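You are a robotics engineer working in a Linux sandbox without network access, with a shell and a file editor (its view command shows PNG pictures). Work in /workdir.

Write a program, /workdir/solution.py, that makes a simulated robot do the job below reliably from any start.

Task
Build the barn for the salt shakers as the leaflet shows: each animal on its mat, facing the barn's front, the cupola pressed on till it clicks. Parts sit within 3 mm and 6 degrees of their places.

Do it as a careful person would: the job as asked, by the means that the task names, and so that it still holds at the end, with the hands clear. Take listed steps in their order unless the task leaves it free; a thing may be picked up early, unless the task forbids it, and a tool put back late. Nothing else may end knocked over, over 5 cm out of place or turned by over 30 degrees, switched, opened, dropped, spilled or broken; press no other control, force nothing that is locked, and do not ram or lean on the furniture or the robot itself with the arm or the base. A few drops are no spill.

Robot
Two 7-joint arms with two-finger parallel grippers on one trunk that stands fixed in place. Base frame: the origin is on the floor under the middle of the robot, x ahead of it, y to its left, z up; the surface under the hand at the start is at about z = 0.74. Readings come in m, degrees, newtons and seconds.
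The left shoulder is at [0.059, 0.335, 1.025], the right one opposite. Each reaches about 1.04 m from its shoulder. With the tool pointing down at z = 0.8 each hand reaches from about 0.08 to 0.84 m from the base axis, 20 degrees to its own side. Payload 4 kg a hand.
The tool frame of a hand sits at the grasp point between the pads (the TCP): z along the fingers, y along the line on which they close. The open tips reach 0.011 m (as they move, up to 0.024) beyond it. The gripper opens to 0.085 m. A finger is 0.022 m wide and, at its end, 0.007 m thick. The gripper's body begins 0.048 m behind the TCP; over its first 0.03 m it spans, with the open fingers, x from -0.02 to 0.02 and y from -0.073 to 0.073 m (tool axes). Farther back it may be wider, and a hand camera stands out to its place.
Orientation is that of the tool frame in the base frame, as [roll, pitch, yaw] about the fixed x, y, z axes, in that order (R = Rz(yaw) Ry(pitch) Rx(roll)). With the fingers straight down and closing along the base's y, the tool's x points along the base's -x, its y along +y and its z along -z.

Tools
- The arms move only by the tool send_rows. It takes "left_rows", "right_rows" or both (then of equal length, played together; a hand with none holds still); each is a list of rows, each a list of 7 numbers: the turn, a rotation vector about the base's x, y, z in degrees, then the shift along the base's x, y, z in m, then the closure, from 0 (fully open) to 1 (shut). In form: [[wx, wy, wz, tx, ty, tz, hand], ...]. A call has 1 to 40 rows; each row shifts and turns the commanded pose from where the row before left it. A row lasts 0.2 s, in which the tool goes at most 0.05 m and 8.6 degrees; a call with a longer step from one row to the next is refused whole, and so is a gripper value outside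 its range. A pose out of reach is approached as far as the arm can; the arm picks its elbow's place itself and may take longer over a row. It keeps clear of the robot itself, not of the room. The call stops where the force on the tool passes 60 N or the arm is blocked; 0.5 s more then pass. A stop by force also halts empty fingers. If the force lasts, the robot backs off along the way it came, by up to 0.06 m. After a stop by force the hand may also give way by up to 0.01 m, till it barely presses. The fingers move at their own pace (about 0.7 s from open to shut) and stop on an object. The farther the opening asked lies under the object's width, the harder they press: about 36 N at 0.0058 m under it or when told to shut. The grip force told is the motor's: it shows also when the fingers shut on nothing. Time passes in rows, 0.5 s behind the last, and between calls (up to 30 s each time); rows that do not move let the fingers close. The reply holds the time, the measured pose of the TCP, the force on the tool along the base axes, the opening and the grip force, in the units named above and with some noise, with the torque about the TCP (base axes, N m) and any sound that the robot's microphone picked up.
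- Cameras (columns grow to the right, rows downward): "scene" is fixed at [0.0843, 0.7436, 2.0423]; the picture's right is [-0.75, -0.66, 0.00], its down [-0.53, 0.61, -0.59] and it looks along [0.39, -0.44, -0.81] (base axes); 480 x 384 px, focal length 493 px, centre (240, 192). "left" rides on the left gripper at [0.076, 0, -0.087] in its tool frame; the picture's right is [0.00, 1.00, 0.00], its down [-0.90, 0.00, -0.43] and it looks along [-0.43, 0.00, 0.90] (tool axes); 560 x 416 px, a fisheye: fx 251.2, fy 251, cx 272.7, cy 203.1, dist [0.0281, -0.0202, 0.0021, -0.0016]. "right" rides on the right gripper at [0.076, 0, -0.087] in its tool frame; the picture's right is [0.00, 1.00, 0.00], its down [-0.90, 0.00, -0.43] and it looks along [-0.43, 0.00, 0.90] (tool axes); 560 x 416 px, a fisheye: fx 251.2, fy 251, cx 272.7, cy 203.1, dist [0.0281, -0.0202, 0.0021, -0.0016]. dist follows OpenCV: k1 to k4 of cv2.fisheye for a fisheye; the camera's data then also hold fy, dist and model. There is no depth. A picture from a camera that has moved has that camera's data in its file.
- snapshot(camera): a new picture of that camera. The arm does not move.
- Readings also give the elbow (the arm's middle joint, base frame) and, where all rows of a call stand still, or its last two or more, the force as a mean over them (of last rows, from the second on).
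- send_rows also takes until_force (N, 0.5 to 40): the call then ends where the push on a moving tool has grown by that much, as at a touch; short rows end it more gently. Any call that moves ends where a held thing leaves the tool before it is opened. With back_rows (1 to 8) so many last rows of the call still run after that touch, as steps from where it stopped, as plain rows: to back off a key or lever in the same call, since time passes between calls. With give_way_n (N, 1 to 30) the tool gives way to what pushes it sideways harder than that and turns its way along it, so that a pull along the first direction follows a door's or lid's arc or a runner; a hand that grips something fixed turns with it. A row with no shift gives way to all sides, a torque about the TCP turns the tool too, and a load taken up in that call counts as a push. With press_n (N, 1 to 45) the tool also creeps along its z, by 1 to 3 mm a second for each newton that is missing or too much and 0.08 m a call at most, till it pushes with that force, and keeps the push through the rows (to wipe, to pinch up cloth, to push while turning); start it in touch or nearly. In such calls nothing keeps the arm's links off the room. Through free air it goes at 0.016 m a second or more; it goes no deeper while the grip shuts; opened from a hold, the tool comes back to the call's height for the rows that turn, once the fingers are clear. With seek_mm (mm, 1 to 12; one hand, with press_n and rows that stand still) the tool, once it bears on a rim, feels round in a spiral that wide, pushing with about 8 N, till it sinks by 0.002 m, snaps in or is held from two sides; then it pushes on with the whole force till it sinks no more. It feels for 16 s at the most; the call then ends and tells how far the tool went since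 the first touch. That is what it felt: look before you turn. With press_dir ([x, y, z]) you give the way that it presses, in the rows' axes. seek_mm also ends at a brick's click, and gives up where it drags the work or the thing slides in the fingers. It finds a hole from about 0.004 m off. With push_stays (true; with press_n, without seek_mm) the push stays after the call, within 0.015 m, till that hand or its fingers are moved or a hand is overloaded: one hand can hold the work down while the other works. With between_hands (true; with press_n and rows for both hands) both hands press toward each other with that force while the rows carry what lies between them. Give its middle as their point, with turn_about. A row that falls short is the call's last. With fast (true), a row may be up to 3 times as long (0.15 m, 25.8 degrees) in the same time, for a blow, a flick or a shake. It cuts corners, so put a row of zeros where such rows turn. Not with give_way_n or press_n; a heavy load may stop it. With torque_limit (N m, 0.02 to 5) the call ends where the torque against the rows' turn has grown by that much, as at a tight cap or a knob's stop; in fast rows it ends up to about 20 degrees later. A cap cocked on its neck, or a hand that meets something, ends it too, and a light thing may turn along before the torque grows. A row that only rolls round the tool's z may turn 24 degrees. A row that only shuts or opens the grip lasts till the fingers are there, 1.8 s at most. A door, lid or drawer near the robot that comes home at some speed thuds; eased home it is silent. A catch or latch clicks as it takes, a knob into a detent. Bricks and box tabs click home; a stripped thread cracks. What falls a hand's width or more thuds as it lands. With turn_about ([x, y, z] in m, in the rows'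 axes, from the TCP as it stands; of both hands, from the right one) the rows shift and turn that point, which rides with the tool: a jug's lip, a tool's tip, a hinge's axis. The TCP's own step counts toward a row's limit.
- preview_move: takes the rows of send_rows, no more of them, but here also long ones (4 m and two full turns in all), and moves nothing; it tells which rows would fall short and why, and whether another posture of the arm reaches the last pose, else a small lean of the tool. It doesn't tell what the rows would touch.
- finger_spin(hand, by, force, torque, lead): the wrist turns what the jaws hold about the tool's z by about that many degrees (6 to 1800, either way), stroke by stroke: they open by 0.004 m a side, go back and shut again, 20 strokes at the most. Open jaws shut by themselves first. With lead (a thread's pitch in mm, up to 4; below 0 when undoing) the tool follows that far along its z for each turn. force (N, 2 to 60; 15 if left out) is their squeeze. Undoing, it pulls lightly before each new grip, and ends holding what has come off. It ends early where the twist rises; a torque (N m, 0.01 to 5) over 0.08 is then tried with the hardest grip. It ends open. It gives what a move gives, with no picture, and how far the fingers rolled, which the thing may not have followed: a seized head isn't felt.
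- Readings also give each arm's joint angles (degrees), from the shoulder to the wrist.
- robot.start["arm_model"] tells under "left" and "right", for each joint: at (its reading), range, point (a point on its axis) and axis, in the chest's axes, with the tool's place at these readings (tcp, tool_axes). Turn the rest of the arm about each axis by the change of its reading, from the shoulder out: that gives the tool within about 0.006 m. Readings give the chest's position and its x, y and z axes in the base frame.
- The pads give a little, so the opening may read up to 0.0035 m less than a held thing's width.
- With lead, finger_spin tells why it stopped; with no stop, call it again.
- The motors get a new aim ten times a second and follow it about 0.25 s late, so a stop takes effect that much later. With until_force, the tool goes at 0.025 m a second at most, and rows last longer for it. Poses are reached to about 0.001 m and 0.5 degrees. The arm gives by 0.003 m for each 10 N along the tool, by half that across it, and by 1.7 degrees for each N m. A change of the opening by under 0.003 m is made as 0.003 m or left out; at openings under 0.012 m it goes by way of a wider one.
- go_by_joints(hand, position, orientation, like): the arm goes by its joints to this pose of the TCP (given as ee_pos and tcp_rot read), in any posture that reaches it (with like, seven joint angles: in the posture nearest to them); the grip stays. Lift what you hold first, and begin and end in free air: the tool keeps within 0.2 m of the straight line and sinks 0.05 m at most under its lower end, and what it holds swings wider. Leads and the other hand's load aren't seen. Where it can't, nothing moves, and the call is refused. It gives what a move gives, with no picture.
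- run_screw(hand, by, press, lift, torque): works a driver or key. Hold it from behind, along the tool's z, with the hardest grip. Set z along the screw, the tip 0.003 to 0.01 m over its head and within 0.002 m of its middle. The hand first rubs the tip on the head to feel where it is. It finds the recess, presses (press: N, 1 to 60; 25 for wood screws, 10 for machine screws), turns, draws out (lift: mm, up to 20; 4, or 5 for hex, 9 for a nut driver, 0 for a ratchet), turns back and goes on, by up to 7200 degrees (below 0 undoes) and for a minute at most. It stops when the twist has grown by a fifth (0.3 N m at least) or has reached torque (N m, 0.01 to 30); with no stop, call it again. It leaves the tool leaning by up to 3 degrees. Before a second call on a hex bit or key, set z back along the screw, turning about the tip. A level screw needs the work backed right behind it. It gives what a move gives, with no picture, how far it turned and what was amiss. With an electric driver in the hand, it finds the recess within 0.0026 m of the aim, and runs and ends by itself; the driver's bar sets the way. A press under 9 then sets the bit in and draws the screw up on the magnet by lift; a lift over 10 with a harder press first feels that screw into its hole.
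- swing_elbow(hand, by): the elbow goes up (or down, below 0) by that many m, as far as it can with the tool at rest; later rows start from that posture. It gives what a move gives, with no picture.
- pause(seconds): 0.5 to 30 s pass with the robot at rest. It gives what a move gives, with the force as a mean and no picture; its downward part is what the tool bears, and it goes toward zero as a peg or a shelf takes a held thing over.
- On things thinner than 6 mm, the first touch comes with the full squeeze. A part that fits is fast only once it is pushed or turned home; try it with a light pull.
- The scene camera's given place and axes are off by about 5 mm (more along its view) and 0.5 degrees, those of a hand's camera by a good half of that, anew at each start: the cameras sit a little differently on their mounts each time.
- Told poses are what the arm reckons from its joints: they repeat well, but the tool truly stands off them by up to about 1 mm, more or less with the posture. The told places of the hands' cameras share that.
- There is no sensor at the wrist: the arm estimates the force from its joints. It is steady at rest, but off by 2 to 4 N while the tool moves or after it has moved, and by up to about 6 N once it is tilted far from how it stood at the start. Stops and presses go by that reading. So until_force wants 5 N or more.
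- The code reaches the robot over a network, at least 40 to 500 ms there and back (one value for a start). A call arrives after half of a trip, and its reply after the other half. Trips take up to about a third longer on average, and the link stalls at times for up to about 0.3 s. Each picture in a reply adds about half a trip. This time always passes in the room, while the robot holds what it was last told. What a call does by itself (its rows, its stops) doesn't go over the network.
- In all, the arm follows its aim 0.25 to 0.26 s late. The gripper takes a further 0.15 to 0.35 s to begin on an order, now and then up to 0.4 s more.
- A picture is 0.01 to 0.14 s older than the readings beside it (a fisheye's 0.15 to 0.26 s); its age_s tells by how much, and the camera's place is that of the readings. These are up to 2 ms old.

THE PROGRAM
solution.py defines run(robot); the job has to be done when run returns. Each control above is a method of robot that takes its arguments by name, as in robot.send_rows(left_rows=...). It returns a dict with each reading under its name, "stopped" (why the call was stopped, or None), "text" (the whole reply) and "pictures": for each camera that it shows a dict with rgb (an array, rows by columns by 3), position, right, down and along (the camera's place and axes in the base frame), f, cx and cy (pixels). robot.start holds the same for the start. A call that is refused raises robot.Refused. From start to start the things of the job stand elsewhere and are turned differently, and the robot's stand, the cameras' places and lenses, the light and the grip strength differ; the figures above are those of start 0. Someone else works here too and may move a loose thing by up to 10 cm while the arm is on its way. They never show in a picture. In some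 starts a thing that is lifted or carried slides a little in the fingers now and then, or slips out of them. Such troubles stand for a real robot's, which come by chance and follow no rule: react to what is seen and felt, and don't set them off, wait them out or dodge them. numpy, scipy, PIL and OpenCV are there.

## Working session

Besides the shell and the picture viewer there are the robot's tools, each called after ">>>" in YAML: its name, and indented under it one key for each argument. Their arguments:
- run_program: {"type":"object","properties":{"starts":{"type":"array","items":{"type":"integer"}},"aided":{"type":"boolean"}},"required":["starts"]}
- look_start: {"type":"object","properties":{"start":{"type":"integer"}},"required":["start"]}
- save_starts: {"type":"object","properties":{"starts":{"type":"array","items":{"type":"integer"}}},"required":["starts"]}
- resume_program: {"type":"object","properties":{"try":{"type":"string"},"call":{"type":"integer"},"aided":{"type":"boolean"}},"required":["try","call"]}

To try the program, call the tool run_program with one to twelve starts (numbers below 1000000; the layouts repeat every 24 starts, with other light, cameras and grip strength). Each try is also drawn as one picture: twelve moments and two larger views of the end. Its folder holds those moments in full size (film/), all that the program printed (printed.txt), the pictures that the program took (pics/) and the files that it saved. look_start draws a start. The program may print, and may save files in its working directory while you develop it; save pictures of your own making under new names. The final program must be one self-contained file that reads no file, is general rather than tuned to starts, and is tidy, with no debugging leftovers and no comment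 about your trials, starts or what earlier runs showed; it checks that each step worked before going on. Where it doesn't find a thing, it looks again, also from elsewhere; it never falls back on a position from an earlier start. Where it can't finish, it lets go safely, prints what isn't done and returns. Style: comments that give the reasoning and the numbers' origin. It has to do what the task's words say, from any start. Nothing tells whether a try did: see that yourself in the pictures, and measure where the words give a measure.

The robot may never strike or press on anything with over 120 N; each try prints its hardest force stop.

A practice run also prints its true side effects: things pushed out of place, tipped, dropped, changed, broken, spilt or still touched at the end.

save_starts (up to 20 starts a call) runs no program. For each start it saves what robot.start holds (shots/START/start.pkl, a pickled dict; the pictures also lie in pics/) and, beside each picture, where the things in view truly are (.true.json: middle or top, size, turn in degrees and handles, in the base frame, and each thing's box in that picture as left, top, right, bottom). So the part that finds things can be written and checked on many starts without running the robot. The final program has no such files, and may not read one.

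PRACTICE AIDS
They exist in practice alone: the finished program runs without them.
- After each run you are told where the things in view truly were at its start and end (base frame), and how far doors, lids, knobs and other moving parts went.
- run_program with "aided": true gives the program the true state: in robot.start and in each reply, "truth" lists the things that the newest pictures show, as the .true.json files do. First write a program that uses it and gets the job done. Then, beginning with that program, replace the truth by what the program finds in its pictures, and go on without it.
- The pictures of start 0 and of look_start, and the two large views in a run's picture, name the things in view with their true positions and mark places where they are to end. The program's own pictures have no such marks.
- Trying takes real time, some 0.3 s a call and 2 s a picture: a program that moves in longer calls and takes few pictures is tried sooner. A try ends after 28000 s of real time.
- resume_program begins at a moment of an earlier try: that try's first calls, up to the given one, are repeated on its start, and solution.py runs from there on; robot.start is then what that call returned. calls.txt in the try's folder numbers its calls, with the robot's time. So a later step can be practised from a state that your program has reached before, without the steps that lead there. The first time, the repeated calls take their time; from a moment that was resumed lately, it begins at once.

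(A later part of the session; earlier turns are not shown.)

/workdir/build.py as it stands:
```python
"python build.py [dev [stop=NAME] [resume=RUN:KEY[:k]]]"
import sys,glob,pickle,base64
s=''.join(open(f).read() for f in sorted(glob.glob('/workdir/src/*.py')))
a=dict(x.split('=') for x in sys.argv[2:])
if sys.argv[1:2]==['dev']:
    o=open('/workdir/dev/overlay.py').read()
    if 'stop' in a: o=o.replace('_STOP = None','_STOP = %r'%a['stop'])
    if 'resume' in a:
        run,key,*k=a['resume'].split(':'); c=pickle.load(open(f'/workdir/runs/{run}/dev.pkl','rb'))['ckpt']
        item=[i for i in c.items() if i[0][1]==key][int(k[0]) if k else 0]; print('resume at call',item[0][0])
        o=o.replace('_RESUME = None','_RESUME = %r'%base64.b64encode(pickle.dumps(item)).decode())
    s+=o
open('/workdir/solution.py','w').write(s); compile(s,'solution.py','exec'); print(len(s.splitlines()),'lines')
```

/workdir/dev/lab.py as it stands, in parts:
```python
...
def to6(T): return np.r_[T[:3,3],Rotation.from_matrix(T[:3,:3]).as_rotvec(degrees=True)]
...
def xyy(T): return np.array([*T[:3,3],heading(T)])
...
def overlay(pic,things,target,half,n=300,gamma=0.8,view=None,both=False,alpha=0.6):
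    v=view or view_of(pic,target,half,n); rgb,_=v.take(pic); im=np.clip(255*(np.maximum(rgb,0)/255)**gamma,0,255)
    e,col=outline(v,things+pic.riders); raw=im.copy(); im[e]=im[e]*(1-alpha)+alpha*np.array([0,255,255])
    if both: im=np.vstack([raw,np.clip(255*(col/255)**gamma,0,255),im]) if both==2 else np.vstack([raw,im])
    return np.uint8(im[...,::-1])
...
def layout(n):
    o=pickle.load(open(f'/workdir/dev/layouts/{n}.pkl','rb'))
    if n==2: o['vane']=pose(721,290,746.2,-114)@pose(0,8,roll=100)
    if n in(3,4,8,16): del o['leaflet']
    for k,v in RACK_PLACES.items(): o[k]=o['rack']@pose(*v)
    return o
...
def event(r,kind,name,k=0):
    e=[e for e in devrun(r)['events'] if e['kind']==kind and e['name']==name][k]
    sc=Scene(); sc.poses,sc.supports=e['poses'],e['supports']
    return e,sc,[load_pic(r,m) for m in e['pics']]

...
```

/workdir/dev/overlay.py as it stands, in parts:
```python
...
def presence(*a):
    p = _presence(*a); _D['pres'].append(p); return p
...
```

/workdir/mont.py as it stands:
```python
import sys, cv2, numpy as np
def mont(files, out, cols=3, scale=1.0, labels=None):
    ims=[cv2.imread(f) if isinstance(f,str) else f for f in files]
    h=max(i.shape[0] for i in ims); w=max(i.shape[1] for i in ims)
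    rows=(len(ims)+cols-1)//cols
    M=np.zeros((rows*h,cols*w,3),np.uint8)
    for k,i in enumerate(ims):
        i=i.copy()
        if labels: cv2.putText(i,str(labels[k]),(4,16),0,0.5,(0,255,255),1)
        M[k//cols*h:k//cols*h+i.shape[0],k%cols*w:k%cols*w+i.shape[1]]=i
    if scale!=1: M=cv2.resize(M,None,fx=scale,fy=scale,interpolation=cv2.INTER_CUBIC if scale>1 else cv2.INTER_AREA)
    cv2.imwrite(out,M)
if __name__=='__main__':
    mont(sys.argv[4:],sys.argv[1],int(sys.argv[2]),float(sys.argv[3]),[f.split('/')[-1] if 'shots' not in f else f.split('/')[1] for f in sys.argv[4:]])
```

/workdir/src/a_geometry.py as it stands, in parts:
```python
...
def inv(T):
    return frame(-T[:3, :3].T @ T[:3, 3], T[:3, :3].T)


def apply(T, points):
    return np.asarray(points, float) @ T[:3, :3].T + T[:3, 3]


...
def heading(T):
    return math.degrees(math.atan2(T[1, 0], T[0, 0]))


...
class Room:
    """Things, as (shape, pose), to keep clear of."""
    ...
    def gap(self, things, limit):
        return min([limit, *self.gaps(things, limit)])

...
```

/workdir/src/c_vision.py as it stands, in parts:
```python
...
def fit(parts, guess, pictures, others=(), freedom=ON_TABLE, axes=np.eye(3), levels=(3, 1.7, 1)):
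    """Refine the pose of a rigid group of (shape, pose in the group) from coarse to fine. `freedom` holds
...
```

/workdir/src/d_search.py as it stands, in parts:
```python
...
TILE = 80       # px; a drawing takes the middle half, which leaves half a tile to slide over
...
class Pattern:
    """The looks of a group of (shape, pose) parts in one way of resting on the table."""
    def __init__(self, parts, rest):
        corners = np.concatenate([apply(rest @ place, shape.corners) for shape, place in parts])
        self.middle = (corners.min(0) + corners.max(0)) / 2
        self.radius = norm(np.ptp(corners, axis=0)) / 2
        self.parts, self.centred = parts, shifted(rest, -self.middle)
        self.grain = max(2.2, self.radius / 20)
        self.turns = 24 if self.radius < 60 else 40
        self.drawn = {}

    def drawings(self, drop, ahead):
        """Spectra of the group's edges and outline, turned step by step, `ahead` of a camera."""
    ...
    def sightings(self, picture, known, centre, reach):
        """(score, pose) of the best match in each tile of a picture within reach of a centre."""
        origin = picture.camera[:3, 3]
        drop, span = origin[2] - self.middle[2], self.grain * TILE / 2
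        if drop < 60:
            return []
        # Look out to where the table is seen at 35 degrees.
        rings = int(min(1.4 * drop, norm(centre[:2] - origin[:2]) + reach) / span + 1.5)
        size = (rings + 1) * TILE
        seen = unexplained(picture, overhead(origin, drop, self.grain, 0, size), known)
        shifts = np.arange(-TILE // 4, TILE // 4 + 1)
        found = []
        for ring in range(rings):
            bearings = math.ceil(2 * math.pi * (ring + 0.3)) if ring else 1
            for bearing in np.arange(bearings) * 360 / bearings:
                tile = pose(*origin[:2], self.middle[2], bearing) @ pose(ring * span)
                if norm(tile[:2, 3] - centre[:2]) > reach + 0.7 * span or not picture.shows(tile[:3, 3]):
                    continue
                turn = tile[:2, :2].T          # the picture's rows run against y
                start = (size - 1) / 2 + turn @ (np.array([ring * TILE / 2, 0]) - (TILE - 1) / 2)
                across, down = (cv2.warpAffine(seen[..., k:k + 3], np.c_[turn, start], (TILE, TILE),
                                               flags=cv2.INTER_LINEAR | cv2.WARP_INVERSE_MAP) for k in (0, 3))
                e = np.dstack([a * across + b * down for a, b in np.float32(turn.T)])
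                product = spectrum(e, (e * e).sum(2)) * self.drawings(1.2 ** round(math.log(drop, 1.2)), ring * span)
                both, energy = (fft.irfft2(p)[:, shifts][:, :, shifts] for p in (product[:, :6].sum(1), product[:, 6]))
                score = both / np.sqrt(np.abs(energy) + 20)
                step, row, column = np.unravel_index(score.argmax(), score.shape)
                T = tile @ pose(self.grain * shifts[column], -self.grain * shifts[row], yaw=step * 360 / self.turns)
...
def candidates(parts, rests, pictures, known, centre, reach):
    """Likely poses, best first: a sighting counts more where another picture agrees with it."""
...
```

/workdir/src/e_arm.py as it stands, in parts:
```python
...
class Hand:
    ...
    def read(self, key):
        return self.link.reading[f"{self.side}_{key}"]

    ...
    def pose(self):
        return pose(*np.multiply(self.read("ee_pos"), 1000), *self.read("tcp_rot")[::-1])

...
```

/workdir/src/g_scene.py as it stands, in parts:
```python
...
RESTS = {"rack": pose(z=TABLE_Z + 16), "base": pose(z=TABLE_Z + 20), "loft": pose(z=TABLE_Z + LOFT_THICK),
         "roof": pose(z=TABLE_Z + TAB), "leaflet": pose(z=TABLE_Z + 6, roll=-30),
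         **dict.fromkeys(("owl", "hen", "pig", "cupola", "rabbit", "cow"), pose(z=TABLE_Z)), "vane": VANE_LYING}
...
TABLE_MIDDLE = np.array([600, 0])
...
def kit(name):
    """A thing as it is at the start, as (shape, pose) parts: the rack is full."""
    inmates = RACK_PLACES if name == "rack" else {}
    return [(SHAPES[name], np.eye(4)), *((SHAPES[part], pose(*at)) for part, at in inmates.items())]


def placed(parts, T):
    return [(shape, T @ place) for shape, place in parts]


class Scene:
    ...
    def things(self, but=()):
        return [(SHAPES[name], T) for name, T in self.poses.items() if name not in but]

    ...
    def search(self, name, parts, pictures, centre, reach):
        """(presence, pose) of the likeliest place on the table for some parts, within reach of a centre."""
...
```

View /workdir/v/a.png

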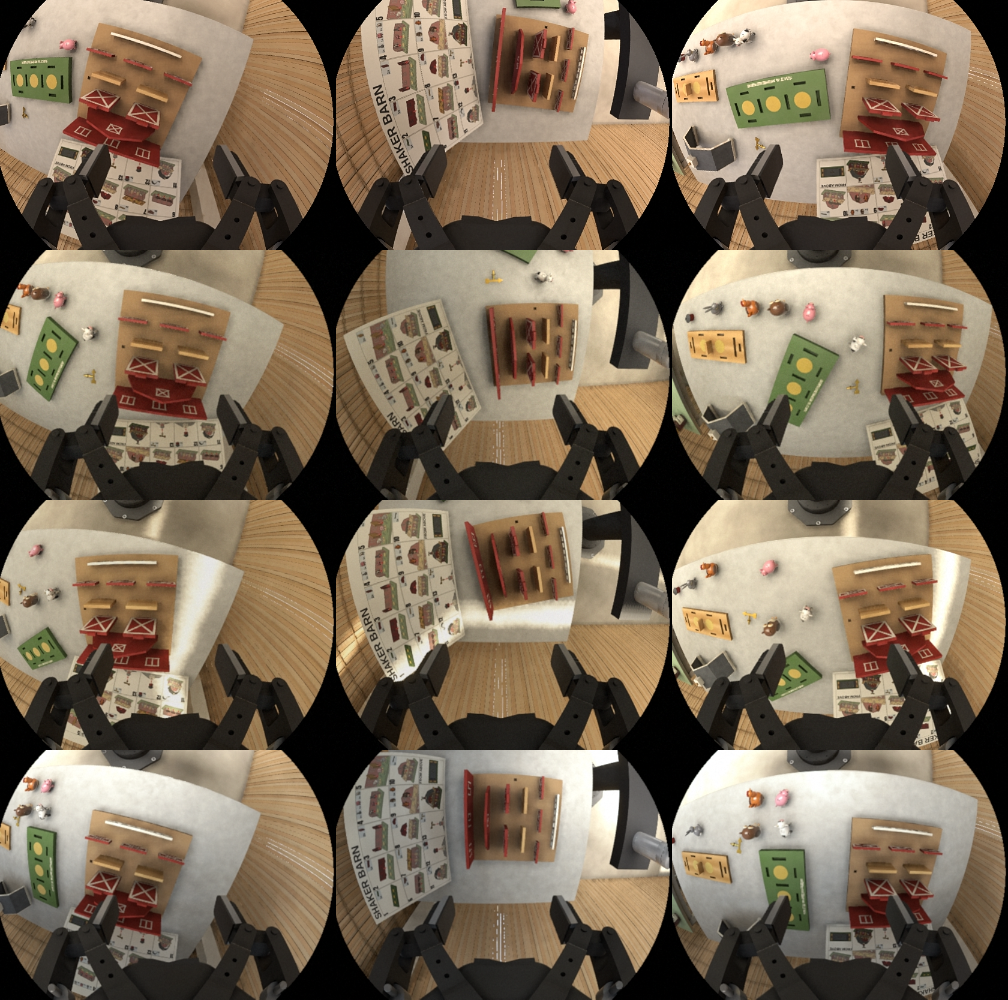

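```bash
cd /workdir && cat > t.py <<'E'
exec(open('dev/lab.py').read())
for r,n in (('010_start15',15),('010_start6',6)):
    e,sc,P=event(r,'search','leaflet'); T0=layout(n)['leaflet']; print(xyy(T0),to6(inv(pose(*T0[:3,3],heading(T0)))@T0))
    parts=kit('leaflet'); known=sc.things()
    f=fit(parts,T0,P,known,levels=(6,3,1.7)); print('true',xyy(f.pose),presence(placed(parts,f.pose),P,known),Room(known).gap(placed(parts,f.pose),20))
    pat=Pattern(parts,RESTS['leaflet'])
    for p in P: print(p.n,[(round(s,2),xyy(T).round()) for s,T in sorted(pat.sightings(p,known,TABLE_MIDDLE,800),key=lambda a:-a[0])[:2]])
    if n==15: cv2.imwrite('v/a.png',np.hstack([overlay(p,placed(parts,f.pose),T0[:3,3]+(70,0,130),300,400) for p in P[:3]]))
E
python t.py
```

```text
[737.32 271.11 746.   -84.65] [  0.   0.   0. -30.   0.  -0.]
true [736.66 271.08 746.   -84.5 ] 0.6354529770266146 20
(6, 'left') [(0.35, array([769., 718., 746., 121.])), (0.33, array([636., 766., 746.,  89.]))]
(8, 'left') [(0.4, array([ 46., 328., 746., -29.])), (0.38, array([131., 320., 746., -69.]))]
(10, 'left') [(0.5, array([889., 577., 746.,  49.])), (0.28, array([ 769., -704.,  746.,  -31.]))]
(14, 'right') [(0.45, array([ 881.,  192.,  746., -149.])), (0.39, array([ 744., -750.,  746.,    9.]))]
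(16, 'right') [(0.64, array([1166.,  151.,  746.,   58.])), (0.38, array([1202., -268.,  746.,  171.]))]
(18, 'right') [(0.38, array([1242.,  300.,  746.,  112.])), (0.24, array([831., 126., 746.,  72.]))]
(20, 'right') [(0.57, array([886., 540., 746.,  49.])), (0.46, array([645., 683., 746., 161.]))]
[835.95 296.35 746.   -92.19] [  0.   0.   0. -30.  -0.   0.]
true [835.41 296.72 746.   -92.07] 0.6767291754247525 20
(6, 'left') [(0.4, array([ 663.,  803.,  746., -149.])), (0.37, array([ 570.,  828.,  746., -136.]))]
(8, 'left') [(0.41, array([ 27., 345., 746., -29.])), (0.37, array([ 888.,  772.,  746., -154.]))]
(10, 'left') [(0.58, array([928., 610., 746.,  49.])), (0.38, array([266., 326., 746., -90.]))]
(14, 'right') [(0.48, array([ 994.,  156.,  746., -158.])), (0.39, array([ 741., -511.,  746.,  180.]))]
(16, 'right') [(0.69, array([1220.,  123.,  746.,   49.])), (0.39, array([1042., -443.,  746.,    9.]))]
(18, 'right') [(0.53, array([1229.,  -24.,  746.,   18.])), (0.44, array([ 948., -402.,  746.,  -22.]))]
(20, 'right') [(0.42, array([252., 219., 746., -90.])), (0.4, array([926., 584., 746.,  49.]))]
```

View /workdir/v/a.png

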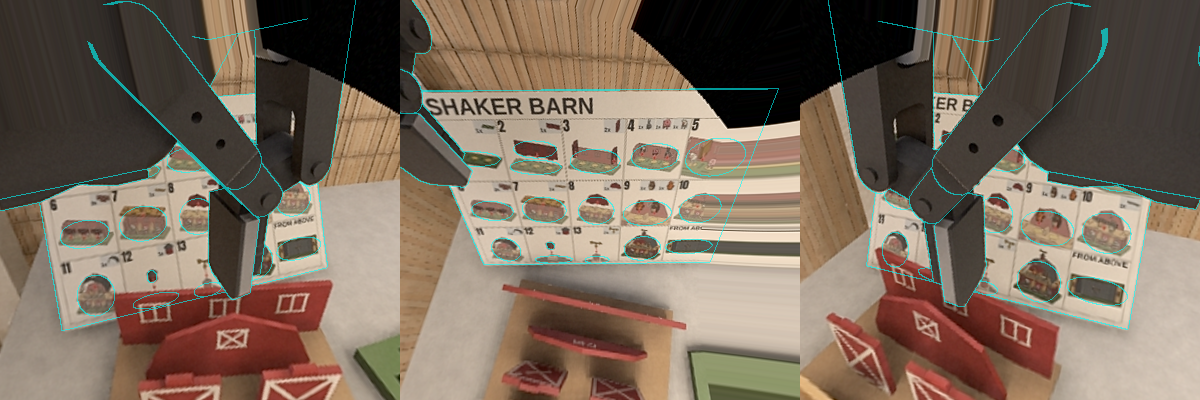

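```bash
cd /workdir && python - <<'E'
p='src/d_search.py'; s=open(p).read()
s=s.replace('''        self.turns = 24 if self.radius < 60 else 40
''','''        self.turns = 24 if self.radius < 60 else 40
        # Tiles lie half a tile apart, or closer for a thing so tall that its looks change quickly.
        self.stride = TILE // 2 if np.ptp(corners[:, 2]) < 200 else 6
''')
s=s.replace("self.grain * TILE / 2\n","self.grain * self.stride\n")
s=s.replace("size = (rings + 1) * TILE\n","size = 2 * rings * self.stride + TILE\n")
s=s.replace("np.arange(-TILE // 4, TILE // 4 + 1)","np.arange(-self.stride // 2, self.stride // 2 + 1)")
s=s.replace("np.array([ring * TILE / 2, 0])","np.array([ring * self.stride, 0])")
open(p,'w').write(s)
E
cat > t.py <<'E'
exec(open('dev/lab.py').read())
for r,n in (('010_start15',15),('010_start6',6),('010_start0',0),('010_start4',4)):
    e,sc,P=event(r,'search','leaflet'); t=time.time()
    c=apply(sc.poses['rack'],(0,330,0))
    print([xyy(T).round() for T in candidates(kit('leaflet'),[RESTS['leaflet']],P[:3],sc.things(),c,300)[:3]],time.time()-t)
    p,T=sc.search('leaflet',kit('leaflet'),P[:3],c,300); print(n,p,xyy(T))
for n in range(24):
    o=layout(n)
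    if 'leaflet' in o: print(n,(inv(o['rack'])@o['leaflet'])[:2,3].round(),end=' ')
E
python t.py
```

```text
[array([790., 317., 746.,  75.]), array([738., 268., 746., -81.]), array([758., 297., 746., 119.])] 1.6580171585083008
15 0.6146505464584284 [736.38 270.31 746.   -84.42]
[array([829., 296., 746., -90.]), array([807., 331., 746.,  75.]), array([810., 324., 746., 136.])] 1.4860854148864746
6 0.677199761060989 [835.6  295.43 746.   -91.89]
[array([810., 347., 746., -74.]), array([ 523.,  567.,  746., -134.]), array([819., 328., 746.,  51.])] 1.4026098251342773
0 0.6634531988811443 [789.21 431.03 746.   -75.13]
[array([805., 326., 746., -91.]), array([ 688.,  651.,  746., -172.]), array([813., 241., 746., -90.])] 1.4180660247802734
4 0.6277734104579712 [805.69 316.55 746.   -85.98]
0 [1087.  108.] 1 [1120.   14.] 2 [-25. 273.] 5 [-38. 271.] 6 [-14. 214.] 7 [ -5. 245.] 9 [-85. 224.] 10 [-24. 182.] 11 [-31. 250.] 12 [1087.  177.] 13 [ 24. 204.] 14 [ 25. 274.] 15 [-10. 200.] 17 [ 21. 181.] 18 [-65. 196.] 19 [-112.  208.] 20 [-102.  277.] 21 [-55. 195.] 22 [ -2. 240.] 23 [-64. 189.] 
```

```bash
cd /workdir; ls; wc -l src/*.py dev/*.py build.py
```

```text
build.py
dev
mont.py
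pics
runs
shots
solution.py
src
start0
t.py
t2.py
v
   248 src/a_geometry.py
   219 src/b_shapes.py
   256 src/c_vision.py
   127 src/d_search.py
   204 src/e_arm.py
   125 src/f_grasps.py
   135 src/g_scene.py
   286 src/h_handling.py
   196 src/i_task.py
    53 dev/cam.py
     2 dev/data.py
    10 dev/fail.py
    10 dev/fit_animal.py
    44 dev/grip0.py
   167 dev/lab.py
    61 dev/mock.py
    92 dev/overlay.py
    21 dev/survey_test.py
    16 dev/x1.py
    47 dev/x2.py
    30 dev/x3.py
    60 dev/x4.py
    23 dev/x5.py
    83 dev/xlib.py
    13 build.py
  2528 total
```

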